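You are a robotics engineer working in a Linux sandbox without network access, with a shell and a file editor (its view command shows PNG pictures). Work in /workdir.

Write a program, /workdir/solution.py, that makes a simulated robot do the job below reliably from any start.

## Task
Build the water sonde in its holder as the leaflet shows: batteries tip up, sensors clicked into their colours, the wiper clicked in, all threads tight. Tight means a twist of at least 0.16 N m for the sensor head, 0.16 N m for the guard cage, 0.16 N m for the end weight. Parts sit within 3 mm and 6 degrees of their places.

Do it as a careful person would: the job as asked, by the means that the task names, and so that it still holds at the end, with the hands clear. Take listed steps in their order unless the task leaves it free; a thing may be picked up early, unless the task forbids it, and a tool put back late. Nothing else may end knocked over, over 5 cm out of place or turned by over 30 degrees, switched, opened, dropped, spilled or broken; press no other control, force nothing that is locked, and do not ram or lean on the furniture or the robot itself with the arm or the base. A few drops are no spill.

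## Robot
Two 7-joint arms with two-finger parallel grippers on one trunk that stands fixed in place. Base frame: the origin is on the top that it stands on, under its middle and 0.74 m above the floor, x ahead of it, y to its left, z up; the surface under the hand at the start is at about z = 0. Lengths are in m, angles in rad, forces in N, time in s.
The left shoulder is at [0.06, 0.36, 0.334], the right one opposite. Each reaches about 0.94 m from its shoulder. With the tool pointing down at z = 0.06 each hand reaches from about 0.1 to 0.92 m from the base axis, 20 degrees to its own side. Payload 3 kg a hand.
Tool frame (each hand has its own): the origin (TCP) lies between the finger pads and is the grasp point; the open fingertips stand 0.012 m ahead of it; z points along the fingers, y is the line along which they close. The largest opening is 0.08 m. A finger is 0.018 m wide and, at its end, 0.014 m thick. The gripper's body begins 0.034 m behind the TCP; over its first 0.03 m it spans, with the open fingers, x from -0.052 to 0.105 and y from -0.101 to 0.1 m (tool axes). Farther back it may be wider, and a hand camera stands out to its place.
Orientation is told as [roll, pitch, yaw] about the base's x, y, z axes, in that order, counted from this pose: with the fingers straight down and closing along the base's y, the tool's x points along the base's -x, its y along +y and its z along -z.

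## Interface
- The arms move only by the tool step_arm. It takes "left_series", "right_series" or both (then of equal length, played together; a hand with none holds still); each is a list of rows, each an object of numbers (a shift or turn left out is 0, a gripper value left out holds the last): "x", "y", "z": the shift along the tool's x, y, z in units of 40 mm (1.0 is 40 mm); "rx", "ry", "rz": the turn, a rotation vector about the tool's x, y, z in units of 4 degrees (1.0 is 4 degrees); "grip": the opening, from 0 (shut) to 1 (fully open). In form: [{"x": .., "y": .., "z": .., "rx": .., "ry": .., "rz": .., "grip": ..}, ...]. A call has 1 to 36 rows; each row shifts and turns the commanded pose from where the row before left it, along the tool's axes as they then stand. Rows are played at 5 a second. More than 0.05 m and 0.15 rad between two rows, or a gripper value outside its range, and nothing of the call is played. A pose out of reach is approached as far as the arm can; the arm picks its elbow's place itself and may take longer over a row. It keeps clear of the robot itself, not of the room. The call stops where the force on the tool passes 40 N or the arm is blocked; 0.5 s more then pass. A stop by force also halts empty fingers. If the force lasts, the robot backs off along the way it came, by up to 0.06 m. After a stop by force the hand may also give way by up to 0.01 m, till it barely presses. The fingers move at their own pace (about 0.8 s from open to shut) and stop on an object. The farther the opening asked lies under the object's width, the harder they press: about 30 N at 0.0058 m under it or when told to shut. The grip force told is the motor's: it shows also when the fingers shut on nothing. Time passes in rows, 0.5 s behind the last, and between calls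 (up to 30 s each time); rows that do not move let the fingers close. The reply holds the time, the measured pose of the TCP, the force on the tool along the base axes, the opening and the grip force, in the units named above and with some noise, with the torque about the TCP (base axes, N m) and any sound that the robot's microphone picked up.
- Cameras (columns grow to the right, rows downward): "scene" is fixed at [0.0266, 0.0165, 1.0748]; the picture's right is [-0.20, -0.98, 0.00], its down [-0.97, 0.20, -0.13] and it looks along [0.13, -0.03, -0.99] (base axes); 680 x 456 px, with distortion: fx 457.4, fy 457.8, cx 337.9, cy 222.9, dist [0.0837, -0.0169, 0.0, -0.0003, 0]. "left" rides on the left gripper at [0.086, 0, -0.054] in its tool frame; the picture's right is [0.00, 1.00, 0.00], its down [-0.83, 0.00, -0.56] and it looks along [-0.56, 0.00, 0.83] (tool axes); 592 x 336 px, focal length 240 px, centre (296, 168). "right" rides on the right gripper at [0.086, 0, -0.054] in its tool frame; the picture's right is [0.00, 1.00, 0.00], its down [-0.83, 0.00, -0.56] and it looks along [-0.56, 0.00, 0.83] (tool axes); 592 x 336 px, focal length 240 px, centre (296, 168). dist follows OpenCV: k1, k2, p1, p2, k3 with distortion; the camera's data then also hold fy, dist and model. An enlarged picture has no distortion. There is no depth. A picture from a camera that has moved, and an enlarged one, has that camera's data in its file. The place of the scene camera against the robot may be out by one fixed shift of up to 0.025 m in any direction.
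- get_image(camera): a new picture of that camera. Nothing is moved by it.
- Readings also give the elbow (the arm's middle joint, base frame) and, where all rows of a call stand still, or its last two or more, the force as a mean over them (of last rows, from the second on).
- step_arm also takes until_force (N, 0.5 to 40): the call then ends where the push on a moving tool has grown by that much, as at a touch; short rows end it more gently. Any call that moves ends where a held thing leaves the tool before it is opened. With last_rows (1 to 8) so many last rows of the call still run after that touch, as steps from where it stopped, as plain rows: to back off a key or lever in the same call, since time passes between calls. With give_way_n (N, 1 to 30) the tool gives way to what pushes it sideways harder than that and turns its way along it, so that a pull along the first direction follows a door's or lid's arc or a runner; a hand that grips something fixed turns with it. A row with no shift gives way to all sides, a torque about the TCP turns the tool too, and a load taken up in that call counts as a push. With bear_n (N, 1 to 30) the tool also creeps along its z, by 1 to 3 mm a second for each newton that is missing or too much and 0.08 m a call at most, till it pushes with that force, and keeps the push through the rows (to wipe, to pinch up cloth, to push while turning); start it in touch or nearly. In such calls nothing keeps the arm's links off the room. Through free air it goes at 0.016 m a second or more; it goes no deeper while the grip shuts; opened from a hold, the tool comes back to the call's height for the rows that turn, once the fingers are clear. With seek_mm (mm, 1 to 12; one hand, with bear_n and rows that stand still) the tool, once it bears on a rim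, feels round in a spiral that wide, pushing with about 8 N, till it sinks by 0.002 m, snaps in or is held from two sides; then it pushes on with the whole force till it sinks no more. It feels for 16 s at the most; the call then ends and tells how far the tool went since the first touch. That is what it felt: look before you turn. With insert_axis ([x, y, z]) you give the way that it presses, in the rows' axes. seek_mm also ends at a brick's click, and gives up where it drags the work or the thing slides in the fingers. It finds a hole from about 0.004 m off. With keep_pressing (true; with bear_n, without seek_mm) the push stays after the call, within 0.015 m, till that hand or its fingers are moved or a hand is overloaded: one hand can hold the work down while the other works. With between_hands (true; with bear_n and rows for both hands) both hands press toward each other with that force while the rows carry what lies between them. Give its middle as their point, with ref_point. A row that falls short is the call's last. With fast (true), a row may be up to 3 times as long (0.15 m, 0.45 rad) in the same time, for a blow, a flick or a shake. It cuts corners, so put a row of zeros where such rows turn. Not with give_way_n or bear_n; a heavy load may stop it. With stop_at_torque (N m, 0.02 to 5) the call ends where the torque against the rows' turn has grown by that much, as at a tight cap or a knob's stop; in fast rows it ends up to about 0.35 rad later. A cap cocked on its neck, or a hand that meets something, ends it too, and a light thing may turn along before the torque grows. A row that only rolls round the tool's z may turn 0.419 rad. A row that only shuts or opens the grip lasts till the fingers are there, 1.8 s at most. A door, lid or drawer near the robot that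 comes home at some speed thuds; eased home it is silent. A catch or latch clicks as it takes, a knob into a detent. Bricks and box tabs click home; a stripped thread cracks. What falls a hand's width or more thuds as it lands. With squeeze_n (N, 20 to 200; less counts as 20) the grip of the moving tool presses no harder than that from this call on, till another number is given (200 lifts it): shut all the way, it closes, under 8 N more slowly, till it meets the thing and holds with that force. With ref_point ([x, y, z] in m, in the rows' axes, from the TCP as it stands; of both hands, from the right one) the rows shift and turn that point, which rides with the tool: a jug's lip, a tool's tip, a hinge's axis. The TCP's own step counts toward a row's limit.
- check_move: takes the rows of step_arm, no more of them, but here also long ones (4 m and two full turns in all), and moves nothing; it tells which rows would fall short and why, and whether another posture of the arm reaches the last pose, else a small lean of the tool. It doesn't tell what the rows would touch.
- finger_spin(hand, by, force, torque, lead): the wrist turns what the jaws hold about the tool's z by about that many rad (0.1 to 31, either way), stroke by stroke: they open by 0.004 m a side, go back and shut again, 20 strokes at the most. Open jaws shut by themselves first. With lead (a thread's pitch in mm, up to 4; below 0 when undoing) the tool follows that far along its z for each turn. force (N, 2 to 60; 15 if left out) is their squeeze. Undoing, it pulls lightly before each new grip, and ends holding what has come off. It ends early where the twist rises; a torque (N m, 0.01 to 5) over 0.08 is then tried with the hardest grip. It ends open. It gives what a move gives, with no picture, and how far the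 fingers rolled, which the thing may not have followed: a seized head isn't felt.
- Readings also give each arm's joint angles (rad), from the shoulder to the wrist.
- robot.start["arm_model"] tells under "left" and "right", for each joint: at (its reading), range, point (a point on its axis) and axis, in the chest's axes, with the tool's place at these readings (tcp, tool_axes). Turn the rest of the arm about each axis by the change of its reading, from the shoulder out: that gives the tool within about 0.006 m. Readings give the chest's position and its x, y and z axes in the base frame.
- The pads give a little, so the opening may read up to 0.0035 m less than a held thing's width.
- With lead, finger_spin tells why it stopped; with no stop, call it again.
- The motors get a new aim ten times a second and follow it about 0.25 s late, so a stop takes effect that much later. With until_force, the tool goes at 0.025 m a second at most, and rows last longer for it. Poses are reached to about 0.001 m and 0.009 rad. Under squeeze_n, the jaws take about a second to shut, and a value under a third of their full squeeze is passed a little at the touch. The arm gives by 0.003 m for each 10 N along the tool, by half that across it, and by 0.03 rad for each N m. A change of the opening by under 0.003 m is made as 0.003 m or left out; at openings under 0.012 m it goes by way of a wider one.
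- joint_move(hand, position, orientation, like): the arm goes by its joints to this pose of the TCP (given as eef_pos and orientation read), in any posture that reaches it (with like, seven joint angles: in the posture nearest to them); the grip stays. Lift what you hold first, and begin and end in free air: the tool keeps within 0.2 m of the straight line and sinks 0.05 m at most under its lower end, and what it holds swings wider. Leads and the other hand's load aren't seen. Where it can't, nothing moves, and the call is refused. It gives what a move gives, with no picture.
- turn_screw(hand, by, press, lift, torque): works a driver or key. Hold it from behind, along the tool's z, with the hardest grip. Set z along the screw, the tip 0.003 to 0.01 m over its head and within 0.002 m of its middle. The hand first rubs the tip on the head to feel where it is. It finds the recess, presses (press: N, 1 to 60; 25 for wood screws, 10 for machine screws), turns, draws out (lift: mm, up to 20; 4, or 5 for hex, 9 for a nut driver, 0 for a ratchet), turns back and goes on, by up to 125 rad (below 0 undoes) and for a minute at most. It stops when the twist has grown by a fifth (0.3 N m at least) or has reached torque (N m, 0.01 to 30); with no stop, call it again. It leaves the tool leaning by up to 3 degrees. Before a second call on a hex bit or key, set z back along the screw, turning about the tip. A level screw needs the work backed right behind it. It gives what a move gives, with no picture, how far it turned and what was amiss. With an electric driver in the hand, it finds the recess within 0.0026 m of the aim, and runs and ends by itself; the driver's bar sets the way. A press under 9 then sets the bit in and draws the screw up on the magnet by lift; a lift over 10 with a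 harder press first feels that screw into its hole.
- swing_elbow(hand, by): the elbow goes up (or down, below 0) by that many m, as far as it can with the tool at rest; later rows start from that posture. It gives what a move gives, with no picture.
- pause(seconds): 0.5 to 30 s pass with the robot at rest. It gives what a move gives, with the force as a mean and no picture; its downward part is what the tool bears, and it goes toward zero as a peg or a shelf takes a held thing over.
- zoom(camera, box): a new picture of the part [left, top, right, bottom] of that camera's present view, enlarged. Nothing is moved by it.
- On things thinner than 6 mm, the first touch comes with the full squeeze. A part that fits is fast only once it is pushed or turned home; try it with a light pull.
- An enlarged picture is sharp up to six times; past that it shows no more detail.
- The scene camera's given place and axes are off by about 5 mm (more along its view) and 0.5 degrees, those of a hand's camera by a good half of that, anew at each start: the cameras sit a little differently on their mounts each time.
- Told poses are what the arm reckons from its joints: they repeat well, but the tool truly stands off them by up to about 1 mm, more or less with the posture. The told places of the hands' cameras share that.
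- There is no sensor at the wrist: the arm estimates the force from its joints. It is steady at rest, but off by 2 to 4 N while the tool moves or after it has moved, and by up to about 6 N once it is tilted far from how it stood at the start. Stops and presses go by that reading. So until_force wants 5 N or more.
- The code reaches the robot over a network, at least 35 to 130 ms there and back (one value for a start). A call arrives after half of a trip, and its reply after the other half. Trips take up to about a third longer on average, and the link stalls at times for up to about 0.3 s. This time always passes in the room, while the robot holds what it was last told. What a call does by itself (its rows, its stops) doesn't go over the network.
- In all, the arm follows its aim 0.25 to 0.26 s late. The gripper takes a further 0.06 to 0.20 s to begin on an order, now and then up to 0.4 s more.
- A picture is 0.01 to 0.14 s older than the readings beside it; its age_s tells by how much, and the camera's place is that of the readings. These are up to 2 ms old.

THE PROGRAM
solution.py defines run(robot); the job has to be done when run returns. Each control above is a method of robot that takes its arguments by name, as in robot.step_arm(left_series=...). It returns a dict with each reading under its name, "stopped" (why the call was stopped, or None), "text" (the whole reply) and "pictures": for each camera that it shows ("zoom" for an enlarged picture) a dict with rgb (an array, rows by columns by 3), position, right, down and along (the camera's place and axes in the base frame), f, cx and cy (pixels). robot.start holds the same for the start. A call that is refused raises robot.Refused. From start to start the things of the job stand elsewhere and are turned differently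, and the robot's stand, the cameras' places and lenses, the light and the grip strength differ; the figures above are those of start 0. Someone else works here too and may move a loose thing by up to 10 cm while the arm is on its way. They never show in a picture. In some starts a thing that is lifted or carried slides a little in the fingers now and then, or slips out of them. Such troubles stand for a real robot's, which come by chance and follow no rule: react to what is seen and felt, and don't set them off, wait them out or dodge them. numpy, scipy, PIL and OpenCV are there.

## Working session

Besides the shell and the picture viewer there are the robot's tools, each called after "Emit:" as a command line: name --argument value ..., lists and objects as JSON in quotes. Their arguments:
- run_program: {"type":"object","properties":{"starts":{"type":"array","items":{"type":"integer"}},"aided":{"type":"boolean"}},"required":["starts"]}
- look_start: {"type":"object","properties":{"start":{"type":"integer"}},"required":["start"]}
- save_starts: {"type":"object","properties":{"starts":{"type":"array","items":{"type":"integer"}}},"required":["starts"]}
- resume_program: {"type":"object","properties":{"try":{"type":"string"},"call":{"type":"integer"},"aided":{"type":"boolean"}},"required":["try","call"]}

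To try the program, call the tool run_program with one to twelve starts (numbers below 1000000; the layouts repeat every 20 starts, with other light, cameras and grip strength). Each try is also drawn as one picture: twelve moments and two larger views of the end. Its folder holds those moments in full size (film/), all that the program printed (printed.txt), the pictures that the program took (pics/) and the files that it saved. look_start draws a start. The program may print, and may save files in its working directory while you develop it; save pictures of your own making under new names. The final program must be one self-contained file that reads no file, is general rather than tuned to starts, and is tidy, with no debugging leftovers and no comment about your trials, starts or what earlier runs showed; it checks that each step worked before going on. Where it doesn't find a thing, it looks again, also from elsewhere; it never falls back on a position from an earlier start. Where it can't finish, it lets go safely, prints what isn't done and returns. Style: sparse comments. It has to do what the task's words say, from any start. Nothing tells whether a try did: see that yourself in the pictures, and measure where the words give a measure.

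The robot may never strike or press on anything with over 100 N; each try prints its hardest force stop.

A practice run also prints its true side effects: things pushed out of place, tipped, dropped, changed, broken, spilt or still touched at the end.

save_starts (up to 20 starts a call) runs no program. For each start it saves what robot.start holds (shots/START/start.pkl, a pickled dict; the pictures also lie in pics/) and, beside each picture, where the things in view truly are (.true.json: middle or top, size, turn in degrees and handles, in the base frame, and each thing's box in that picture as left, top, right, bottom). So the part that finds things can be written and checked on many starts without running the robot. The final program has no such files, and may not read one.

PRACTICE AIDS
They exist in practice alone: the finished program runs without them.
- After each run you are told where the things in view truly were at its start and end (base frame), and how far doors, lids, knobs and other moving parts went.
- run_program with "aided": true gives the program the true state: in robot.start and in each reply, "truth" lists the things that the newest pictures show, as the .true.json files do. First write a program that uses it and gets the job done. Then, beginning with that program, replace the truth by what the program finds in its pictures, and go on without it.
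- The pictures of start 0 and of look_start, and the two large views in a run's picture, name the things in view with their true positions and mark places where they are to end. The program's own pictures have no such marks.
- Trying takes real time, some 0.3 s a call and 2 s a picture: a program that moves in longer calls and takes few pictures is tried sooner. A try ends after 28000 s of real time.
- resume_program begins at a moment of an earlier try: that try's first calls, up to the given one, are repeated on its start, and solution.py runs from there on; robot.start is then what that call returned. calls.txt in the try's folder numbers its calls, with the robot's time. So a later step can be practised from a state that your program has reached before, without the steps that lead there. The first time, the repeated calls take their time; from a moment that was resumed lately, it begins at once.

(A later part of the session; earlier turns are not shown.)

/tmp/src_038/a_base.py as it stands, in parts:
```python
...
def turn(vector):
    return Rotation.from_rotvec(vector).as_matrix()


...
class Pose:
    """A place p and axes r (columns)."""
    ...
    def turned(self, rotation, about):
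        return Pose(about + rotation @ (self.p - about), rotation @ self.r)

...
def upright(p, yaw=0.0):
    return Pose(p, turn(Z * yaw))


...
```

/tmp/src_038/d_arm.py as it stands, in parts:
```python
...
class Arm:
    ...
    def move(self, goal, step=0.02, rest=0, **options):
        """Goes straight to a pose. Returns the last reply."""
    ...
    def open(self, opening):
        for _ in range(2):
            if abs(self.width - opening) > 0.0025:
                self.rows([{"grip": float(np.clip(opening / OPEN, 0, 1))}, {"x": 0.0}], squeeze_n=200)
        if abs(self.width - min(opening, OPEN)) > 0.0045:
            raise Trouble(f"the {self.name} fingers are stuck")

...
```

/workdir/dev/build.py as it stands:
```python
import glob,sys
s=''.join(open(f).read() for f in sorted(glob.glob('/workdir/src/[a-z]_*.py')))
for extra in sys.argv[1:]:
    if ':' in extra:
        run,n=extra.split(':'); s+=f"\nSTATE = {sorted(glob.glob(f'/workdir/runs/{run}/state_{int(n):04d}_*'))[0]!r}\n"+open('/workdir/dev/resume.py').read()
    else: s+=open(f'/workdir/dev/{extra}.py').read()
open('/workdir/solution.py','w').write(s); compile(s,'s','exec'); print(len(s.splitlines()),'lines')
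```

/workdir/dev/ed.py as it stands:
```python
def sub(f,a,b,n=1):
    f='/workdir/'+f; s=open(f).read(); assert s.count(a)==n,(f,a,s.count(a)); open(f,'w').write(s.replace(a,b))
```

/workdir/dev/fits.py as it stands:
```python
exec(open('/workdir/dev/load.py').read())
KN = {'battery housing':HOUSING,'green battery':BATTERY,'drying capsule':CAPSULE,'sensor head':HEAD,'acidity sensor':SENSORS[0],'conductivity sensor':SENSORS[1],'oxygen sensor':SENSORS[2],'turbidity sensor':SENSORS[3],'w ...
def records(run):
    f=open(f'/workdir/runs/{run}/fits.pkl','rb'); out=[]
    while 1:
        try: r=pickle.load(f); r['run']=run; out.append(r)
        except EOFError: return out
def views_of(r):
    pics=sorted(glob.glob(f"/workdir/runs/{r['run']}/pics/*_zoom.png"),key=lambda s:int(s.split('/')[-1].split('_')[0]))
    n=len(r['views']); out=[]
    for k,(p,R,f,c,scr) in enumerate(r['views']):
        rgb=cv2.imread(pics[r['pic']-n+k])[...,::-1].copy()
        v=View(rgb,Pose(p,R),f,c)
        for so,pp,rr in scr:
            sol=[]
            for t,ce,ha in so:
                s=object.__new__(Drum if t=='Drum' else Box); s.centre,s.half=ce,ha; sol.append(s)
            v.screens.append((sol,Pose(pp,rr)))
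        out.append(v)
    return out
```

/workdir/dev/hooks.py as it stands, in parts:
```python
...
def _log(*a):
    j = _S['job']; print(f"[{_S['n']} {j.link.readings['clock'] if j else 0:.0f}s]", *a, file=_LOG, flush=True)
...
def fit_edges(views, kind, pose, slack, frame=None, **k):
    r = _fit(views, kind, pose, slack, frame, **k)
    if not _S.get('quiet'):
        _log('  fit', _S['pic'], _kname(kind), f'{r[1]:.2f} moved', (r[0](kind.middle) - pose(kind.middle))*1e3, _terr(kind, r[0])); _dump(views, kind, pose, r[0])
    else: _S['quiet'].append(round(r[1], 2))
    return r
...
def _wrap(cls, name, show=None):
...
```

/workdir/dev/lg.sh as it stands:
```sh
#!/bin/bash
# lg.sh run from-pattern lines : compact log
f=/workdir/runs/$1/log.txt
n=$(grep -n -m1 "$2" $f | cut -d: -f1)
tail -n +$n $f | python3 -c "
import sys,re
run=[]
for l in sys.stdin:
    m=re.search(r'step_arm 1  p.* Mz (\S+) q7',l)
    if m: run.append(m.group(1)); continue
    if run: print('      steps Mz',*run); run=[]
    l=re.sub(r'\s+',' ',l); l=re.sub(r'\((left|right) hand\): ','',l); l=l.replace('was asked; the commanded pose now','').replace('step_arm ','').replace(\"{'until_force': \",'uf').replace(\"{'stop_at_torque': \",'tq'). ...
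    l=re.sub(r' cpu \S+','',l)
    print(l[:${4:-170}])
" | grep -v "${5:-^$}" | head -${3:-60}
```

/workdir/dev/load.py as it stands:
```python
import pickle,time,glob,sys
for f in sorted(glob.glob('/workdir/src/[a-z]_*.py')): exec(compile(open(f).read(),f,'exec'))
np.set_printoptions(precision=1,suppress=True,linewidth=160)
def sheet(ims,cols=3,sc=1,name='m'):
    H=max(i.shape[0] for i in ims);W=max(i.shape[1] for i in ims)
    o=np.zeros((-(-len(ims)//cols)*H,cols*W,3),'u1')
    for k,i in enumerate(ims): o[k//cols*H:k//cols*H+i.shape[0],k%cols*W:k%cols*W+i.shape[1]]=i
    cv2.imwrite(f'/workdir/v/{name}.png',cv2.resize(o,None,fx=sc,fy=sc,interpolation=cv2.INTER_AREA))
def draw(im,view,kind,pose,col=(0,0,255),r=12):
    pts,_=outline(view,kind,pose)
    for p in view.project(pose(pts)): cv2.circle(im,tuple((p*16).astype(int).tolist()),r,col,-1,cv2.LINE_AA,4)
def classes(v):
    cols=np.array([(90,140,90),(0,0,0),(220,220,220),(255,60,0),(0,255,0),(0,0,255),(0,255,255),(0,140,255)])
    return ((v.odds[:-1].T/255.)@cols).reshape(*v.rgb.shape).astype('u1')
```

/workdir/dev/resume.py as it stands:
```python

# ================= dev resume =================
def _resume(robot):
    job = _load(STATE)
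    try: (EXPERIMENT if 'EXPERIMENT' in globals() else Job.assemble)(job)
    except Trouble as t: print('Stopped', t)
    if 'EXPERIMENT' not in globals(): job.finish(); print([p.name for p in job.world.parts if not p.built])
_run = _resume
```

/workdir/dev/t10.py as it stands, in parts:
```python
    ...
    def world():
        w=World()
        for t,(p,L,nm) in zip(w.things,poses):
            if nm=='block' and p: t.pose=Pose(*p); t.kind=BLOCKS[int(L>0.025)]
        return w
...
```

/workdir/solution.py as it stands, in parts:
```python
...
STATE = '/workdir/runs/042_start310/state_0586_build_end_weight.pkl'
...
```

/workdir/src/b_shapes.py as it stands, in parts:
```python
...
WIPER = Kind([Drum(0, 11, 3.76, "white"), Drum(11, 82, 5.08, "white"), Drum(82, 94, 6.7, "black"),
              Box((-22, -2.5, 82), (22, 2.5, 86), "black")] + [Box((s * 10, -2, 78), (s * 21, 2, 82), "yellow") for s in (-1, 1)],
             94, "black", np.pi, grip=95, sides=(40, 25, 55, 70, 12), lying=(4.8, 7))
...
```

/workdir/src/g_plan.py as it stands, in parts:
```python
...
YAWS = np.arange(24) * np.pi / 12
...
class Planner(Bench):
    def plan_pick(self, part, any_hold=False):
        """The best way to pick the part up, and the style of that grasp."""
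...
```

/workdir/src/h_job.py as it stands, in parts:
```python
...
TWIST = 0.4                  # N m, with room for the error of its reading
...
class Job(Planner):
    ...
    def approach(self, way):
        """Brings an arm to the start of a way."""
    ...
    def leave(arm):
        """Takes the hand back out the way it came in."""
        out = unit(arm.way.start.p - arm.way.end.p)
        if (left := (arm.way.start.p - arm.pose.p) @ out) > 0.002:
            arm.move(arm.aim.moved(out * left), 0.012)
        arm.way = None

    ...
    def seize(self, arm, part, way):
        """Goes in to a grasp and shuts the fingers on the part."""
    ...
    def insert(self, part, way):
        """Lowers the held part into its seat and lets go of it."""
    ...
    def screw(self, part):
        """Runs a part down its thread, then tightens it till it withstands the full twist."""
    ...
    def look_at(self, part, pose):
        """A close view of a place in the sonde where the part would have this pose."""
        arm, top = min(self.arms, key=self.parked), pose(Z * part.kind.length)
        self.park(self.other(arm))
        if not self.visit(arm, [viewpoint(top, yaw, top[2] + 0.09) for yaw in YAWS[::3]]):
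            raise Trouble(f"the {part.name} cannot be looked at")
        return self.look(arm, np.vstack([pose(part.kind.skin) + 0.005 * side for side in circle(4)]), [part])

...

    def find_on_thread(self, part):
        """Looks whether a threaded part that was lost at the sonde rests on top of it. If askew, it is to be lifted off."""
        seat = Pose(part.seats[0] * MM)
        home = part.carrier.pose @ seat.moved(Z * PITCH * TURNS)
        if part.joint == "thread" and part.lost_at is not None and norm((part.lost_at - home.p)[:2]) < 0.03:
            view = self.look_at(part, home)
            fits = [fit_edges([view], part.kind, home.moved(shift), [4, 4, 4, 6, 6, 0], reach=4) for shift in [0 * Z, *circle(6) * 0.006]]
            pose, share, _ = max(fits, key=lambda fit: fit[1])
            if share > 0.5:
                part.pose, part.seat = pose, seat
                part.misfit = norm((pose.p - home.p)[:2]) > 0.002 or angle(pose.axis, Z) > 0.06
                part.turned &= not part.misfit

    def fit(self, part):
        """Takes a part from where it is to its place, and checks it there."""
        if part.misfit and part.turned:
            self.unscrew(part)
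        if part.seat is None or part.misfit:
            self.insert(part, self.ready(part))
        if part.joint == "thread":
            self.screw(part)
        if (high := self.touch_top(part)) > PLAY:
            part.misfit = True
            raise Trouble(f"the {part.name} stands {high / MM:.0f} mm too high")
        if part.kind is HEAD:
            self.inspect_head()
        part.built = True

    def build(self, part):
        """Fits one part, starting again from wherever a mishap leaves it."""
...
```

```bash
cd /workdir && cp -r src /tmp/src_043 && python3 - <<'EOF'
import sys; sys.path.insert(0,'dev')
from ed import sub
sub('src/h_job.py','''    def find_on_thread(self, part):''','''    def align_wiper(self):
        """Turns the wiper in its hole till its crossbar runs from the red sensor to the green one."""
        wiper, head = self.world.wiper, self.world.head
        for _ in range(3):
            view = self.look_at(wiper, wiper.pose)
            fits = [fit_edges([view], WIPER, wiper.pose @ upright(0 * Z, yaw), [1.5, 1.5, 1.5, 0, 0, 5]) for yaw in YAWS[:12]]
            pose, share, _ = max(fits, key=lambda fit: fit[1])
            off = (head.pose.yaw - pose.yaw + np.pi / 2) % np.pi - np.pi / 2
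            if share < 0.3 or abs(off) < 0.055:
                return
            wiper.pose = Pose(wiper.pose.p, pose.r)
            way = self.plan_pick(wiper, True)[0]
            arm = self.approach(way)
            self.seize(arm, wiper, way)
            arm.move(arm.aim.turned(turn(Z * off), wiper.pose.p), stop_at_torque=TWIST / 2)
            arm.open(way.opening)
            self.leave(arm)

    def find_on_thread(self, part):''')
sub('src/h_job.py','''            self.screw(part)
        if (high''','''            self.screw(part)
        if part.kind is WIPER:
            self.align_wiper()
        if (high''')
EOF
sed -n '/    def disown/,/    def go/p' src/d_arm.py
cat > dev/x_yaw.py <<'EOF'

# ================= dev: injected wiper yaw =================
_ho = Job.hand_over
def _ho2(self, giver, part):
    _ho(self, giver, part)
    if part.kind is WIPER:
        rng = np.random.default_rng(int(self.link.robot.start['pictures']['left']['rgb'].astype(int).sum()) if 'pictures' in self.link.robot.start and 'left' in self.link.robot.start['pictures'] else 1)
        e = rng.choice([-14, -7, 0, 6, 12]); _log('YAW ERROR', e)
        part.hold = part.hold @ upright(0 * Z, np.radians(e))
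Job.hand_over = _ho2
_wrap(Job, 'align_wiper')
EOF
cat > dev/x_one.py <<'EOF'

def EXPERIMENT(job):
    job.link.readings = job.link.robot.start
    w = job.world
    if not hasattr(w, 'capsule_home'): w.capsule_home = None
    job.build(next(p for p in w.parts if p.name in STATE.replace('_', ' ') and not p.built))
EOF
python3 dev/build.py hooks x_yaw x_one 042_start310:451
```

```text
    def disown(self):
        part, self.part = self.part, None
        part.pose, part.hold = self.pose @ part.hold, None
        return part

    def rows(self, rows, aim=None, **options):
        return self.command("step_arm", aim or self.aim, **{self.name + "_series": rows}, **options)

    def move(self, goal, step=0.02, rest=0, **options):
        """Goes straight to a pose. Returns the last reply."""
        whole = rotvec(self.aim.r.T @ goal.r)
        count = max(1, int(np.ceil(max(norm(goal.p - self.aim.p) / step, norm(whole) / 0.12))))
        shift, spin = (goal.p - self.aim.p) / count, turn(whole / count)
        for done in range(0, count, 33):
            aim, rows = self.aim, []
            for _ in range(min(33, count - done)):
                row = np.append(shift @ aim.r / 0.04, np.degrees(whole / count) / 4)
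                rows.append(dict(zip(("x", "y", "z", "rx", "ry", "rz"), row.tolist())))
                aim = Pose(aim.p + shift, aim.r @ spin)
            reply = self.rows(rows + [{"x": 0.0}] * rest, aim, **options)
            if reply["stopped"]:
                break
        return reply

    def go(self, goal, step=0.02, **options):
2230 lines
```

Emit:
resume_program --try "042_start310" --call 451 --aided true

```text
start 310: the program ran to its end; ended at 908 s after 53 calls; force stops 0; side effects: none; picture: runs/044_start310/film.png
truly, at the start (base frame, m): battery housing middle [0.181, 0.063, 0.037], turned 97.0 degrees; green battery middle [0.33, 0.178, 0.025], turned -33.0 degrees; green battery middle [0.477, 0.117, 0.025], turned 59.0 degrees; green battery middle [0.614, 0.188, 0.025], turned 86.0 degrees; green battery middle [0.393, 0.248, 0.025], turned 111.0 degrees; drying capsule middle [0.337, 0.026, 0.036], turned -119.0 degrees; sensor head middle [0.302, -0.22, 0.029], turned 14.0 degrees; acidity sensor middle [0.246, -0.326, 0.032], turned -88.0 degrees; conductivity sensor middle [0.304, -0.369, 0.036], turned -88.0 degrees; oxygen sensor middle [0.248, -0.371, 0.04], turned -88.0 degrees; turbidity sensor middle [0.302, -0.324, 0.044], turned -88.0 degrees; wiper middle [0.443, -0.319, 0.006], turned -165.0 degrees; guard cage middle [0.477, -0.514, 0.029], turned 60.0 degrees; end weight middle [0.489, -0.016, 0.01], turned 111.0 degrees; leaflet middle [0.679, -0.122, 0.133], turned -95.0 degrees; cell block middle [0.359, 0.065, 0.012], turned -119.0 degrees
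truly, at the end (base frame, m): battery housing middle [0.38, -0.101, 0.045], turned 90.0 degrees; green battery middle [0.381, -0.116, 0.073], turned 30.0 degrees; green battery middle [0.366, -0.101, 0.073], turned 117.0 degrees; green battery middle [0.396, -0.101, 0.073], turned -128.0 degrees; sensor head middle [0.38, -0.101, 0.099], turned 45.0 degrees; acidity sensor middle [0.392, -0.089, 0.144], turned -86.0 degrees; conductivity sensor middle [0.369, -0.089, 0.148], turned 34.0 degrees; oxygen sensor middle [0.369, -0.112, 0.152], turned -8.0 degrees; turbidity sensor middle [0.392, -0.112, 0.156], turned -148.0 degrees; wiper middle [0.38, -0.101, 0.164], turned -135.0 degrees; guard cage middle [0.477, -0.514, 0.029], turned 60.0 degrees; end weight middle [0.489, -0.016, 0.01], turned 111.0 degrees; cell block middle [0.359, 0.065, 0.012], turned -119.0 degrees; leaflet middle [0.679, -0.122, 0.133], turned -95.0 degrees; sensor block middle [0.276, -0.37, 0.015], turned -88.0 degrees
```

```bash
cd /workdir && dev/lg.sh 044_start310 "" 70 170; cat > dev/w5.py <<'EOF'
exec(open('/workdir/dev/fits.py').read())
ims=[]
for run in sys.argv[1:]:
    R=[x for x in records(run) if x['kind']=='wiper' and 'tool' not in x and x['after'][0][2]>0.1]
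    for pic in sorted({x['pic'] for x in R}):
        best=None
        for rec in (x for x in R if x['pic']==pic):
            v=views_of(rec)[0]; p,s,_=fit_edges([v],WIPER,Pose(*rec['before']),[1.5,1.5,1.5,0,0,5])
            if best is None or s>best[0]: best=(s,p)
        im=v.rgb[...,::-1].copy(); draw(im,v,WIPER,best[1]); ims.append(im)
sheet(ims,3,0.8)
EOF
python3 dev/w5.py 044_start310 && echo ok
```

```text
[451 816s] build wiper 
[451 816s] plan_pick wiper right end [ 444.6 -324.4 13.2] yaw 103 cost 0.70 q [ 0.1 0. -0. 2.8 -0. 0.3 -1.7](0.0, (0, 0, 0), 0.02) 
[459 832s] best wiper 1.00 [ 454.6 -363.4 4.8] up 0 
[459 832s] fit 1 wiper 0.61 moved [-0.2 -0.4 0. ] err [-0.2 1. -0.1] tilt 88.7/88 yaw -165/-165 
[463 842s] hand_over right wiper 
[463 842s] plan_handover right wiper left end [ 387. -201. 222.1] yaw -146 cost 0.51 q [ 1.1 0.1 -0. 2.3 -0.1 0.3 -1.4] giver [-0.2 0.1 0.2 2.5 0.8 1.4 -2.7] 
[473 859s] held 3 wiper 0.46 0.46 0 hold [39.3 -0.9 8.7] d [-0.6 -0.9 0.3] deg [ 1.2 0.1 -0.3] err [0.3 1.5 1.2] tilt 28.8/29 yaw -147/-146 
[481 876s] YAW ERROR 0 
[485 880s] held 4 wiper 0.28 0.28 0 hold [ 0. 0. 94.1] d [ 0. 0. -0.9] deg [0. 0. 0.] err [0.6 1. 1.9] tilt 0.0/0 yaw -134/-133 
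[485 880s] fit 4 sensor head 0.58 moved [ 0.4 -0.6 0. ] err [0.2 0.8 0.4] tilt 0.0/0 yaw 46/45 
[488 885s] held 5 wiper 0.39 0.39 0 hold [ 0. 0. 93.3] d [ 0. 0. -1.7] deg [0. 0. 0.] err [0.8 0.5 2.7] tilt 0.0/0 yaw -134/-133 
[488 885s] fit 5 sensor head 0.75 moved [-0.1 -0.1 0. ] err [0.1 0.6 0.4] tilt 0.0/0 yaw 45/45 
[493 890s] l 8 uf8} p [ 380.1 -100.5 214.9] F [ 2.1 1.8 -1. ] Mz 0.25 q7 -1.374 w 0.0127 g 31.8 row 7 TOUCH  l 
[495 894s] align_wiper 
[498 896s] fit 6 wiper 0.59 moved [ 0.8 0.9 -0.4] err [0.9 1.4 2.2] tilt 0.0/0 yaw -136/-135 
[498 896s] fit 6 wiper 0.49 moved [ 0.8 0.9 -0.3] err [0.9 1.4 2.3] tilt 0.0/0 yaw -118/-135 
[498 896s] fit 6 wiper 0.44 moved [ 0.8 0.8 -0.4] err [0.9 1.3 2.2] tilt 0.0/0 yaw -105/-135 
[498 896s] fit 6 wiper 0.42 moved [ 1.1 1.2 -0.6] err [1.2 1.7 2. ] tilt 0.0/0 yaw -90/-135 
[498 896s] fit 6 wiper 0.35 moved [ 0.8 0.8 -0.4] err [0.9 1.3 2.2] tilt 0.0/0 yaw -77/-135 
[498 896s] fit 6 wiper 0.34 moved [ 0.8 0.9 -0.3] err [0.9 1.4 2.3] tilt 0.0/0 yaw -59/-135 
[498 896s] fit 6 wiper 0.31 moved [ 0.8 0.8 -0.4] err [0.9 1.3 2.2] tilt 0.0/0 yaw -45/-135 
[498 896s] fit 6 wiper 0.34 moved [ 0.8 0.8 -0.4] err [0.9 1.3 2.2] tilt 0.0/0 yaw -30/-135 
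[498 896s] fit 6 wiper 0.34 moved [ 0.8 0.9 -0.4] err [0.9 1.4 2.2] tilt 0.0/0 yaw -15/-135 
[498 896s] fit 6 wiper 0.40 moved [ 1.1 1.1 -0.6] err [1.2 1.6 2. ] tilt 0.0/0 yaw 1/-135 
[498 896s] fit 6 wiper 0.41 moved [ 1.1 1.1 -0.6] err [1.2 1.6 2. ] tilt 0.0/0 yaw 16/-135 
[498 896s] fit 6 wiper 0.41 moved [ 0.8 0.9 -0.3] err [0.9 1.4 2.3] tilt 0.0/0 yaw 29/-135 
[502 904s] l 17 uf8} p [ 380.2 -101.2 224.8] F [-1.2 1.3 0.9] Mz 0.15 q7 -1.386 w 0.0 g 25.1 row 16 TOUCH  
[503 907s] l 12 uf28} p [ 380.8 -102. 223.4] F [-3.4 7.6 23.4] Mz 0.19 q7 -1.384 w 0.0 g 25.1 snap 
[504 908s] touch_top wiper high 0.1 
[504 908s] END 
ok
```

View /workdir/v/m.png

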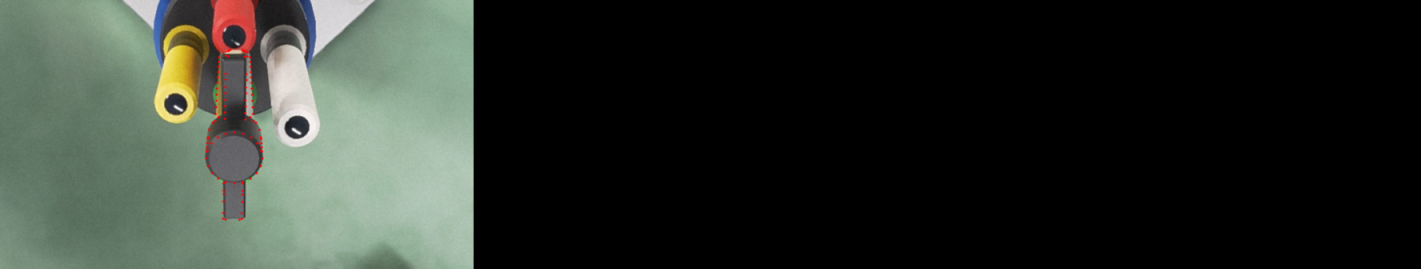

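```bash
cd /workdir && python3 dev/build.py hooks x_yaw
```

```text
2214 lines
```

Emit:
run_program --starts '[402,403,404,406,407,408,410,415,419,400,401,405]' --aided true

```text
start 402: the program ran to its end; ended at 1237 s after 637 calls; force stops 0; side effects: none; picture: runs/045_start402/film.png
truly, at the start (base frame, m): battery housing middle [0.409, 0.059, 0.037], turned -65.0 degrees; green battery middle [0.134, 0.111, 0.025], turned 10.0 degrees; green battery middle [0.307, 0.175, 0.025], turned -96.0 degrees; green battery middle [0.34, 0.133, 0.025], turned -35.0 degrees; green battery middle [0.403, 0.159, 0.025], turned 26.0 degrees; drying capsule middle [0.297, 0.32, 0.036], turned -97.0 degrees; sensor head middle [0.106, 0.189, 0.029], turned 84.0 degrees; acidity sensor middle [0.249, -0.183, 0.032], turned -100.0 degrees; conductivity sensor middle [0.296, -0.237, 0.036], turned -100.0 degrees; oxygen sensor middle [0.241, -0.227, 0.04], turned -100.0 degrees; turbidity sensor middle [0.304, -0.193, 0.044], turned -100.0 degrees; wiper middle [0.275, -0.348, 0.006], turned -89.0 degrees; guard cage middle [0.405, -0.124, 0.029], turned 94.0 degrees; end weight middle [0.108, 0.045, 0.01], turned -169.0 degrees; sample bottle middle [0.66, -0.37, 0.068], turned -107.0 degrees; leaflet middle [0.586, 0.078, 0.133], turned -88.0 degrees
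truly, at the end (base frame, m): battery housing middle [0.28, 0.05, 0.045], turned -90.0 degrees; sensor head middle [0.28, 0.05, 0.099], turned 76.0 degrees; acidity sensor middle [0.284, 0.066, 0.144], turned 127.0 degrees; conductivity sensor middle [0.264, 0.054, 0.148], turned 51.0 degrees; oxygen sensor middle [0.276, 0.034, 0.152], turned 50.0 degrees; turbidity sensor middle [0.296, 0.046, 0.156], turned -69.0 degrees; wiper middle [0.28, 0.05, 0.164], turned 75.0 degrees; guard cage middle [0.28, 0.05, 0.165], turned -58.0 degrees; end weight middle [0.28, 0.05, 0.218], turned 178.0 degrees
The sonde is built.

start 403: the program ran to its end; ended at 1248 s after 696 calls; force stops 0; side effects: none; picture: runs/045_start403/film.png
truly, at the start (base frame, m): battery housing middle [0.458, 0.075, 0.037], turned -113.0 degrees; green battery middle [0.403, 0.292, 0.025], turned 9.0 degrees; green battery middle [0.447, -0.016, 0.025], turned -96.0 degrees; green battery middle [0.098, 0.181, 0.025], turned 22.0 degrees; green battery middle [0.441, 0.239, 0.025], turned 147.0 degrees; drying capsule middle [0.28, 0.191, 0.036], turned -108.0 degrees; sensor head middle [0.161, 0.045, 0.029], turned -3.0 degrees; acidity sensor middle [0.248, -0.279, 0.032], turned -102.0 degrees; conductivity sensor middle [0.294, -0.335, 0.036], turned -102.0 degrees; oxygen sensor middle [0.239, -0.323, 0.04], turned -102.0 degrees; turbidity sensor middle [0.303, -0.291, 0.044], turned -102.0 degrees; wiper middle [0.354, -0.137, 0.006], turned -73.0 degrees; guard cage middle [0.412, -0.289, 0.029], turned -127.0 degrees; end weight middle [0.17, -0.158, 0.01], turned 32.0 degrees; sample bottle middle [0.71, -0.42, 0.068], turned -107.0 degrees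; leaflet middle [0.638, -0.061, 0.133], turned -93.0 degrees
truly, at the end (base frame, m): battery housing middle [0.33, 0.0, 0.045], turned -90.0 degrees; sensor head middle [0.33, 0.0, 0.099], turned -45.0 degrees; acidity sensor middle [0.341, -0.012, 0.144], turned -162.0 degrees; conductivity sensor middle [0.341, 0.011, 0.148], turned 48.0 degrees; oxygen sensor middle [0.318, 0.011, 0.152], turned 18.0 degrees; turbidity sensor middle [0.318, -0.012, 0.156], turned 12.0 degrees; wiper middle [0.33, 0.0, 0.164], turned 139.0 degrees; guard cage middle [0.33, 0.0, 0.165], turned 76.0 degrees; end weight middle [0.33, 0.0, 0.218], turned 33.0 degrees
Trying again: the battery left the right hand.
The sonde is built.

start 404: the program ran to its end; ended at 1395 s after 778 calls; force stops 0; side effects: none; picture: runs/045_start404/film.png
truly, at the start (base frame, m): battery housing middle [0.254, 0.283, 0.037], turned 44.0 degrees; green battery middle [0.57, 0.1, 0.025], turned -74.0 degrees; green battery middle [0.462, 0.01, 0.025], turned 38.0 degrees; green battery middle [0.419, -0.057, 0.025], turned 53.0 degrees; green battery middle [0.115, 0.177, 0.025], turned -6.0 degrees; drying capsule middle [0.374, 0.072, 0.036], turned -99.0 degrees; sensor head middle [0.519, -0.15, 0.029], turned -112.0 degrees; acidity sensor middle [0.306, -0.438, 0.032], turned -72.0 degrees; conductivity sensor middle [0.373, -0.463, 0.036], turned -72.0 degrees; oxygen sensor middle [0.32, -0.48, 0.04], turned -72.0 degrees; turbidity sensor middle [0.359, -0.42, 0.044], turned -72.0 degrees; wiper middle [0.5, -0.471, 0.006], turned 111.0 degrees; guard cage middle [0.338, -0.319, 0.029], turned -106.0 degrees; end weight middle [0.196, -0.189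, 0.01], turned 101.0 degrees; sensor block middle [0.347, -0.472, 0.015], turned -72.0 degrees; cell block middle [0.38, 0.117, 0.012], turned -99.0 degrees
truly, at the end (base frame, m): battery housing middle [0.38, -0.15, 0.045], turned 1.0 degrees; green battery middle [0.38, -0.135, 0.073], turned -55.0 degrees; green battery middle [0.396, -0.15, 0.073], turned -7.0 degrees; sensor head middle [0.38, -0.15, 0.099], turned -134.0 degrees; acidity sensor middle [0.369, -0.162, 0.144], turned -70.0 degrees; conductivity sensor middle [0.392, -0.162, 0.148], turned -26.0 degrees; oxygen sensor middle [0.392, -0.138, 0.152], turned -130.0 degrees; turbidity sensor middle [0.368, -0.139, 0.156], turned -10.0 degrees; wiper middle [0.38, -0.15, 0.164], turned -133.0 degrees; guard cage middle [0.38, -0.15, 0.165], turned 21.0 degrees; end weight middle [0.38, -0.15, 0.218], turned 102.0 degrees
Trying again: the battery housing does not go in.
Trying again: the guard cage has its plain end down.
The sonde is built.

start 406: the program ran to its end; ended at 1400 s after 740 calls; force stops 0; side effects: none; picture: runs/045_start406/film.png
truly, at the start (base frame, m): battery housing middle [0.439, 0.156, 0.037], turned -44.0 degrees; green battery middle [0.226, 0.023, 0.025], turned 81.0 degrees; green battery middle [0.17, 0.327, 0.025], turned 172.0 degrees; green battery middle [0.294, 0.107, 0.025], turned 131.0 degrees; green battery middle [0.109, 0.186, 0.025], turned 100.0 degrees; drying capsule middle [0.318, 0.172, 0.036], turned -82.0 degrees; sensor head middle [0.177, -0.04, 0.029], turned 56.0 degrees; acidity sensor middle [0.347, -0.21, 0.032], turned -59.0 degrees; conductivity sensor middle [0.418, -0.22, 0.036], turned -59.0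 degrees; oxygen sensor middle [0.37, -0.249, 0.04], turned -59.0 degrees; turbidity sensor middle [0.395, -0.181, 0.044], turned -59.0 degrees; wiper middle [0.214, -0.19, 0.006], turned -47.0 degrees; guard cage middle [0.439, 0.036, 0.029], turned -53.0 degrees; end weight middle [0.424, -0.077, 0.01], turned 106.0 degrees; sensor block middle [0.394, -0.234, 0.015], turned -59.0 degrees; leaflet middle [0.637, 0.011, 0.133], turned -91.0 degrees
truly, at the end (base frame, m): battery housing middle [0.33, 0.0, 0.045], turned -89.0 degrees; sensor head middle [0.33, 0.0, 0.099], turned 78.0 degrees; acidity sensor middle [0.333, 0.016, 0.144], turned -56.0 degrees; conductivity sensor middle [0.314, 0.003, 0.148], turned 34.0 degrees; oxygen sensor middle [0.327, -0.016, 0.152], turned 92.0 degrees; turbidity sensor middle [0.346, -0.004, 0.156], turned -28.0 degrees; wiper middle [0.33, 0.0, 0.164], turned 77.0 degrees; guard cage middle [0.33, 0.0, 0.165], turned 52.0 degrees; end weight middle [0.33, 0.0, 0.218], turned 111.0 degrees
Trying again: the fingers missed the battery housing.
Trying again: the battery left the right hand.
Trying again: the guard cage has its plain end down.
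The sonde is built.

start 407: the program ran to its end; ended at 1279 s after 696 calls; force stops 0; side effects: none; picture: runs/045_start407/film.png
truly, at the start (base frame, m): battery housing middle [0.496, 0.12, 0.037], turned -33.0 degrees; green battery middle [0.205, 0.166, 0.025], turned -88.0 degrees; green battery middle [0.27, 0.369, 0.025], turned 8.0 degrees; green battery middle [0.206, -0.006, 0.025], turned 108.0 degrees; green battery middle [0.259, 0.042, 0.025], turned -102.0 degrees; drying capsule middle [0.481, 0.259, 0.036], turned -103.0 degrees; sensor head middle [0.299, 0.177, 0.029], turned 1.0 degrees; acidity sensor middle [0.294, -0.142, 0.032], turned -89.0 degrees; conductivity sensor middle [0.351, -0.186, 0.036], turned -89.0 degrees; oxygen sensor middle [0.295, -0.187, 0.04], turned -89.0 degrees; turbidity sensor middle [0.35, -0.141, 0.044], turned -89.0 degrees; wiper middle [0.287, -0.007, 0.006], turned 136.0 degrees; guard cage middle [0.406, -0.044, 0.029], turned 22.0 degrees; end weight middle [0.211, -0.335, 0.01], turned 53.0 degrees; cell block middle [0.492, 0.303, 0.012], turned -103.0 degrees; sample bottle middle [0.76, -0.37, 0.068], turned -107.0 degrees
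truly, at the end (base frame, m): battery housing middle [0.38, 0.05, 0.045], turned 1.0 degrees; drying capsule middle [0.38, 0.05, 0.079], turned -73.0 degrees; sensor head middle [0.38, 0.05, 0.099], turned -43.0 degrees; acidity sensor middle [0.392, 0.039, 0.144], turned 107.0 degrees; conductivity sensor middle [0.391, 0.062, 0.148], turned 47.0 degrees; turbidity sensor middle [0.369, 0.038, 0.156], turned 10.0 degrees; wiper middle [0.38, 0.05, 0.164], turned -44.0 degrees; guard cage middle [0.38, 0.05, 0.165], turned 174.0 degrees; end weight middle [0.38, 0.05, 0.218], turned -7.0 degrees
Trying again: the battery left the left hand.
The sonde is built.

start 408: the program ran to its end; ended at 1247 s after 693 calls; force stops 0; side effects: none; picture: runs/045_start408/film.png
truly, at the start (base frame, m): battery housing middle [0.343, -0.089, 0.037], turned 121.0 degrees; green battery middle [0.21, 0.159, 0.025], turned 70.0 degrees; green battery middle [0.382, 0.161, 0.025], turned 66.0 degrees; green battery middle [0.146, 0.137, 0.025], turned 45.0 degrees; green battery middle [0.357, 0.416, 0.025], turned 154.0 degrees; drying capsule middle [0.246, 0.261, 0.036], turned -89.0 degrees; sensor head middle [0.277, 0.155, 0.029], turned 98.0 degrees; acidity sensor middle [0.242, -0.245, 0.032], turned -90.0 degrees; conductivity sensor middle [0.298, -0.29, 0.036], turned -90.0 degrees; oxygen sensor middle [0.242, -0.29, 0.04], turned -90.0 degrees; turbidity sensor middle [0.298, -0.245, 0.044], turned -90.0 degrees; wiper middle [0.142, 0.042, 0.006], turned -48.0 degrees; guard cage middle [0.155, -0.212, 0.029], turned 79.0 degrees; end weight middle [0.393, -0.223, 0.01], turned -129.0 degrees; leaflet middle [0.551, 0.059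, 0.133], turned -83.0 degrees; sample bottle middle [0.66, -0.42, 0.068], turned -107.0 degrees
truly, at the end (base frame, m): battery housing middle [0.28, 0.0, 0.045], turned -179.0 degrees; sensor head middle [0.28, 0.0, 0.099], turned 63.0 degrees; acidity sensor middle [0.287, 0.015, 0.144], turned -73.0 degrees; conductivity sensor middle [0.265, 0.007, 0.148], turned 47.0 degrees; oxygen sensor middle [0.272, -0.015, 0.152], turned 138.0 degrees; turbidity sensor middle [0.295, -0.008, 0.156], turned -72.0 degrees; wiper middle [0.28, 0.0, 0.164], turned 62.0 degrees; guard cage middle [0.28, 0.0, 0.165], turned -27.0 degrees; end weight middle [0.28, 0.0, 0.218], turned -111.0 degrees
Trying again: the guard cage has its plain end down.
The sonde is built.

start 410: the program ran to its end; ended at 1147 s after 627 calls; force stops 0; side effects: none; picture: runs/045_start410/film.png
truly, at the start (base frame, m): battery housing middle [0.181, 0.063, 0.037], turned 97.0 degrees; green battery middle [0.33, 0.178, 0.025], turned -33.0 degrees; green battery middle [0.477, 0.117, 0.025], turned 59.0 degrees; green battery middle [0.614, 0.188, 0.025], turned 86.0 degrees; green battery middle [0.393, 0.248, 0.025], turned 111.0 degrees; drying capsule middle [0.337, 0.026, 0.036], turned -119.0 degrees; sensor head middle [0.302, -0.22, 0.029], turned 14.0 degrees; acidity sensor middle [0.246, -0.326, 0.032], turned -88.0 degrees; conductivity sensor middle [0.304, -0.369, 0.036], turned -88.0 degrees; oxygen sensor middle [0.248, -0.371, 0.04], turned -88.0 degrees; turbidity sensor middle [0.302, -0.324, 0.044], turned -88.0 degrees; wiper middle [0.443, -0.319, 0.006], turned -165.0 degrees; guard cage middle [0.477, -0.514, 0.029], turned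 60.0 degrees; end weight middle [0.489, -0.016, 0.01], turned 111.0 degrees; leaflet middle [0.679, -0.122, 0.133], turned -95.0 degrees; sensor block middle [0.276, -0.37, 0.015], turned -88.0 degrees
truly, at the end (base frame, m): battery housing middle [0.38, -0.1, 0.045], turned 91.0 degrees; green battery middle [0.395, -0.099, 0.073], turned -59.0 degrees; sensor head middle [0.38, -0.1, 0.099], turned 47.0 degrees; acidity sensor middle [0.391, -0.088, 0.144], turned -86.0 degrees; conductivity sensor middle [0.368, -0.089, 0.148], turned 35.0 degrees; oxygen sensor middle [0.369, -0.112, 0.152], turned -9.0 degrees; turbidity sensor middle [0.392, -0.111, 0.156], turned 140.0 degrees; wiper middle [0.38, -0.1, 0.164], turned -132.0 degrees; guard cage middle [0.38, -0.1, 0.165], turned -177.0 degrees; end weight middle [0.38, -0.1, 0.218], turned 114.0 degrees
The sonde is built.

start 415: the program ran to its end; ended at 1161 s after 670 calls; force stops 0; side effects: none; picture: runs/045_start415/film.png
truly, at the start (base frame, m): battery housing middle [0.462, -0.035, 0.037], turned -106.0 degrees; green battery middle [0.439, 0.135, 0.025], turned 160.0 degrees; green battery middle [0.214, -0.083, 0.025], turned -160.0 degrees; green battery middle [0.272, 0.014, 0.025], turned -141.0 degrees; green battery middle [0.261, -0.032, 0.025], turned 145.0 degrees; drying capsule middle [0.255, 0.117, 0.036], turned -100.0 degrees; sensor head middle [0.141, -0.134, 0.029], turned 142.0 degrees; acidity sensor middle [0.347, -0.29, 0.032], turned -68.0 degrees; conductivity sensor middle [0.415, -0.311, 0.036], turned -68.0 degrees; oxygen sensor middle [0.363, -0.332, 0.04], turned -68.0 degrees; turbidity sensor middle [0.399, -0.27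, 0.044], turned -68.0 degrees; wiper middle [0.216, -0.527, 0.006], turned 88.0 degrees; guard cage middle [0.426, -0.15, 0.029], turned 121.0 degrees; end weight middle [0.239, -0.249, 0.01], turned -43.0 degrees; leaflet middle [0.615, -0.069, 0.133], turned -91.0 degrees; sensor block middle [0.389, -0.322, 0.015], turned -68.0 degrees
truly, at the end (base frame, m): battery housing middle [0.33, -0.1, 0.045], turned -90.0 degrees; sensor head middle [0.33, -0.1, 0.099], turned -166.0 degrees; acidity sensor middle [0.314, -0.104, 0.144], turned 52.0 degrees; conductivity sensor middle [0.334, -0.116, 0.148], turned 140.0 degrees; oxygen sensor middle [0.346, -0.096, 0.152], turned -40.0 degrees; turbidity sensor middle [0.326, -0.084, 0.156], turned -26.0 degrees; wiper middle [0.33, -0.1, 0.164], turned -167.0 degrees; guard cage middle [0.33, -0.1, 0.165], turned 71.0 degrees; end weight middle [0.33, -0.1, 0.218], turned -15.0 degrees
The sonde is built.

start 419: the program ran to its end; ended at 1290 s after 673 calls; force stops 0; side effects: none; picture: runs/045_start419/film.png
truly, at the start (base frame, m): battery housing middle [0.489, -0.047, 0.037], turned -116.0 degrees; green battery middle [0.162, 0.29, 0.025], turned 116.0 degrees; green battery middle [0.378, 0.452, 0.025], turned -16.0 degrees; green battery middle [0.435, 0.167, 0.025], turned -23.0 degrees; green battery middle [0.383, 0.144, 0.025], turned -91.0 degrees; drying capsule middle [0.434, 0.286, 0.036], turned -67.0 degrees; sensor head middle [0.252, 0.096, 0.029], turned -10.0 degrees; acidity sensor middle [0.334, -0.114, 0.032], turned -111.0 degrees; conductivity sensor middle [0.37, -0.176, 0.036], turned -111.0 degrees; oxygen sensor middle [0.318, -0.156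, 0.04], turned -111.0 degrees; turbidity sensor middle [0.386, -0.134, 0.044], turned -111.0 degrees; wiper middle [0.292, -0.358, 0.006], turned 23.0 degrees; guard cage middle [0.498, 0.079, 0.029], turned -47.0 degrees; end weight middle [0.22, -0.01, 0.01], turned 73.0 degrees; leaflet middle [0.683, -0.052, 0.133], turned -93.0 degrees; cell block middle [0.416, 0.327, 0.012], turned -67.0 degrees
truly, at the end (base frame, m): battery housing middle [0.38, 0.05, 0.045], turned -89.0 degrees; green battery middle [0.38, 0.034, 0.073], turned -126.0 degrees; drying capsule middle [0.38, 0.05, 0.079], turned -111.0 degrees; sensor head middle [0.38, 0.05, 0.099], turned 15.0 degrees; conductivity sensor middle [0.376, 0.066, 0.148], turned -6.0 degrees; oxygen sensor middle [0.364, 0.046, 0.152], turned -7.0 degrees; turbidity sensor middle [0.384, 0.034, 0.156], turned -112.0 degrees; wiper middle [0.38, 0.05, 0.164], turned 16.0 degrees; guard cage middle [0.38, 0.05, 0.165], turned 31.0 degrees; end weight middle [0.38, 0.05, 0.218], turned 74.0 degrees
Trying again: the guard cage has its plain end down.
The sonde is built.

start 400: the program ran to its end; ended at 1494 s after 864 calls; force stops 1, the hardest at 40 N; side effects: none; picture: runs/045_start400/film.png
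truly, at the start (base frame, m): battery housing middle [0.11, 0.22, 0.037], turned -62.0 degrees; green battery middle [0.226, 0.195, 0.025], turned -17.0 degrees; green battery middle [0.426, -0.026, 0.025], turned -160.0 degrees; green battery middle [0.451, 0.222, 0.025], turned -110.0 degrees; green battery middle [0.374, 0.037, 0.025], turned -11.0 degrees; drying capsule middle [0.266, 0.25, 0.036], turned -89.0 degrees; sensor head middle [0.126, 0.12, 0.029], turned -100.0 degrees; acidity sensor middle [0.345, -0.163, 0.032], turned -118.0 degrees; conductivity sensor middle [0.374, -0.229, 0.036], turned -118.0 degrees; oxygen sensor middle [0.324, -0.203, 0.04], turned -118.0 degrees; turbidity sensor middle [0.394, -0.189, 0.044], turned -118.0 degrees; wiper middle [0.2, -0.373, 0.006], turned 138.0 degrees; guard cage middle [0.134, 0.018, 0.029], turned 8.0 degrees; end weight middle [0.357, 0.116, 0.01], turned -92.0 degrees; leaflet middle [0.584, -0.036, 0.133], turned -93.0 degrees; cell block middle [0.265, 0.295, 0.012], turned -89.0 degrees
truly, at the end (base frame, m): battery housing middle [0.28, 0.0, 0.045], turned -91.0 degrees; green battery middle [0.28, -0.016, 0.073], turned -34.0 degrees; sensor head middle [0.28, 0.0, 0.099], turned -165.0 degrees; acidity sensor middle [0.264, -0.004, 0.144], turned 47.0 degrees; conductivity sensor middle [0.284, -0.016, 0.148], turned 16.0 degrees; oxygen sensor middle [0.296, 0.004, 0.152], turned -73.0 degrees; turbidity sensor middle [0.276, 0.016, 0.156], turned -42.0 degrees; wiper middle [0.28, 0.0, 0.164], turned 13.0 degrees; guard cage middle [0.134, 0.018, 0.029], turned 8.0 degrees; end weight middle [0.357, 0.116, 0.01], turned -92.0 degrees
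Trying again: no hand can get at the guard cage.
Trying again: no hand can get at the guard cage.
Trying again: no hand can get at the guard cage.
Trying again: no hand can get at the guard cage.
Trying again: no hand can get at the guard cage.
Trying again: no hand can get at the guard cage.
Trying again: no hand can get at the guard cage.
Trying again: no hand can get at the guard cage.
Trying again: no hand can get at the guard cage.
Trying again: no hand can get at the guard cage.
Stopped: the guard cage could not be fitted.
Not done: guard cage, end weight.

start 401: the program ran to its end; ended at 1106 s after 623 calls; force stops 0; side effects: none; picture: runs/045_start401/film.png
truly, at the start (base frame, m): battery housing middle [0.381, 0.078, 0.037], turned -158.0 degrees; green battery middle [0.361, 0.345, 0.025], turned -70.0 degrees; green battery middle [0.468, -0.167, 0.025], turned -174.0 degrees; green battery middle [0.348, 0.295, 0.025], turned 109.0 degrees; green battery middle [0.315, 0.111, 0.025], turned -42.0 degrees; drying capsule middle [0.501, 0.137, 0.036], turned -87.0 degrees; sensor head middle [0.248, -0.107, 0.029], turned 7.0 degrees; acidity sensor middle [0.353, -0.271, 0.032], turned -96.0 degrees; conductivity sensor middle [0.404, -0.322, 0.036], turned -96.0 degrees; oxygen sensor middle [0.348, -0.316, 0.04], turned -96.0 degrees; turbidity sensor middle [0.408, -0.277, 0.044], turned -96.0 degrees; wiper middle [0.438, -0.533, 0.006], turned -71.0 degrees; guard cage middle [0.168, -0.222, 0.029], turned -164.0 degrees; end weight middle [0.512, -0.336, 0.01], turned -59.0 degrees; sample bottle middle [0.76, -0.52, 0.068], turned -107.0 degrees; leaflet middle [0.69, -0.131, 0.133], turned -86.0 degrees
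truly, at the end (base frame, m): battery housing middle [0.38, -0.1, 0.045], turned -179.0 degrees; green battery middle [0.395, -0.1, 0.073], turned -171.0 degrees; drying capsule middle [0.38, -0.1, 0.079], turned -100.0 degrees; sensor head middle [0.38, -0.1, 0.099], turned 31.0 degrees; acidity sensor middle [0.394, -0.091, 0.144], turned 172.0 degrees; conductivity sensor middle [0.371, -0.086, 0.148], turned 10.0 degrees; oxygen sensor middle [0.366, -0.109, 0.152], turned 146.0 degrees; turbidity sensor middle [0.389, -0.114, 0.156], turned 116.0 degrees; wiper middle [0.38, -0.1, 0.164], turned -149.0 degrees; guard cage middle [0.38, -0.1, 0.165], turned 82.0 degrees; end weight middle [0.38, -0.1, 0.218], turned -12.0 degrees
The sonde is built.

start 405: the program ran to its end; ended at 1246 s after 676 calls; force stops 0; side effects: none; picture: runs/045_start405/film.png
truly, at the start (base frame, m): battery housing middle [0.364, 0.329, 0.037], turned -157.0 degrees; green battery middle [0.399, 0.557, 0.025], turned 156.0 degrees; green battery middle [0.411, 0.254, 0.025], turned -157.0 degrees; green battery middle [0.482, 0.215, 0.025], turned -100.0 degrees; green battery middle [0.162, 0.495, 0.025], turned -36.0 degrees; drying capsule middle [0.505, 0.406, 0.036], turned -82.0 degrees; sensor head middle [0.312, 0.044, 0.029], turned 70.0 degrees; acidity sensor middle [0.371, -0.045, 0.032], turned -106.0 degrees; conductivity sensor middle [0.412, -0.104, 0.036], turned -106.0 degrees; oxygen sensor middle [0.358, -0.088, 0.04], turned -106.0 degrees; turbidity sensor middle [0.424, -0.06, 0.044], turned -106.0 degrees; wiper middle [0.208, 0.072, 0.006], turned -132.0 degrees; guard cage middle [0.274, -0.293, 0.029], turned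 117.0 degrees; end weight middle [0.252, -0.075, 0.01], turned 128.0 degrees; cell block middle [0.499, 0.451, 0.012], turned -82.0 degrees; sample bottle middle [0.76, -0.27, 0.068], turned -107.0 degrees
truly, at the end (base frame, m): battery housing middle [0.38, 0.15, 0.045], turned -179.0 degrees; green battery middle [0.395, 0.151, 0.073], turned 22.0 degrees; drying capsule middle [0.38, 0.15, 0.079], turned -145.0 degrees; sensor head middle [0.38, 0.15, 0.099], turned 46.0 degrees; acidity sensor middle [0.392, 0.162, 0.144], turned -16.0 degrees; conductivity sensor middle [0.368, 0.161, 0.148], turned 29.0 degrees; oxygen sensor middle [0.368, 0.138, 0.152], turned 17.0 degrees; wiper middle [0.38, 0.15, 0.164], turned -134.0 degrees; guard cage middle [0.38, 0.15, 0.165], turned 166.0 degrees; end weight middle [0.38, 0.15, 0.218], turned -178.0 degrees
Trying again: something is in the way to the sensor head.
Trying again: the sensor head is not where it was.
Trying again: the end weight left the left hand.
The sonde is built.
```

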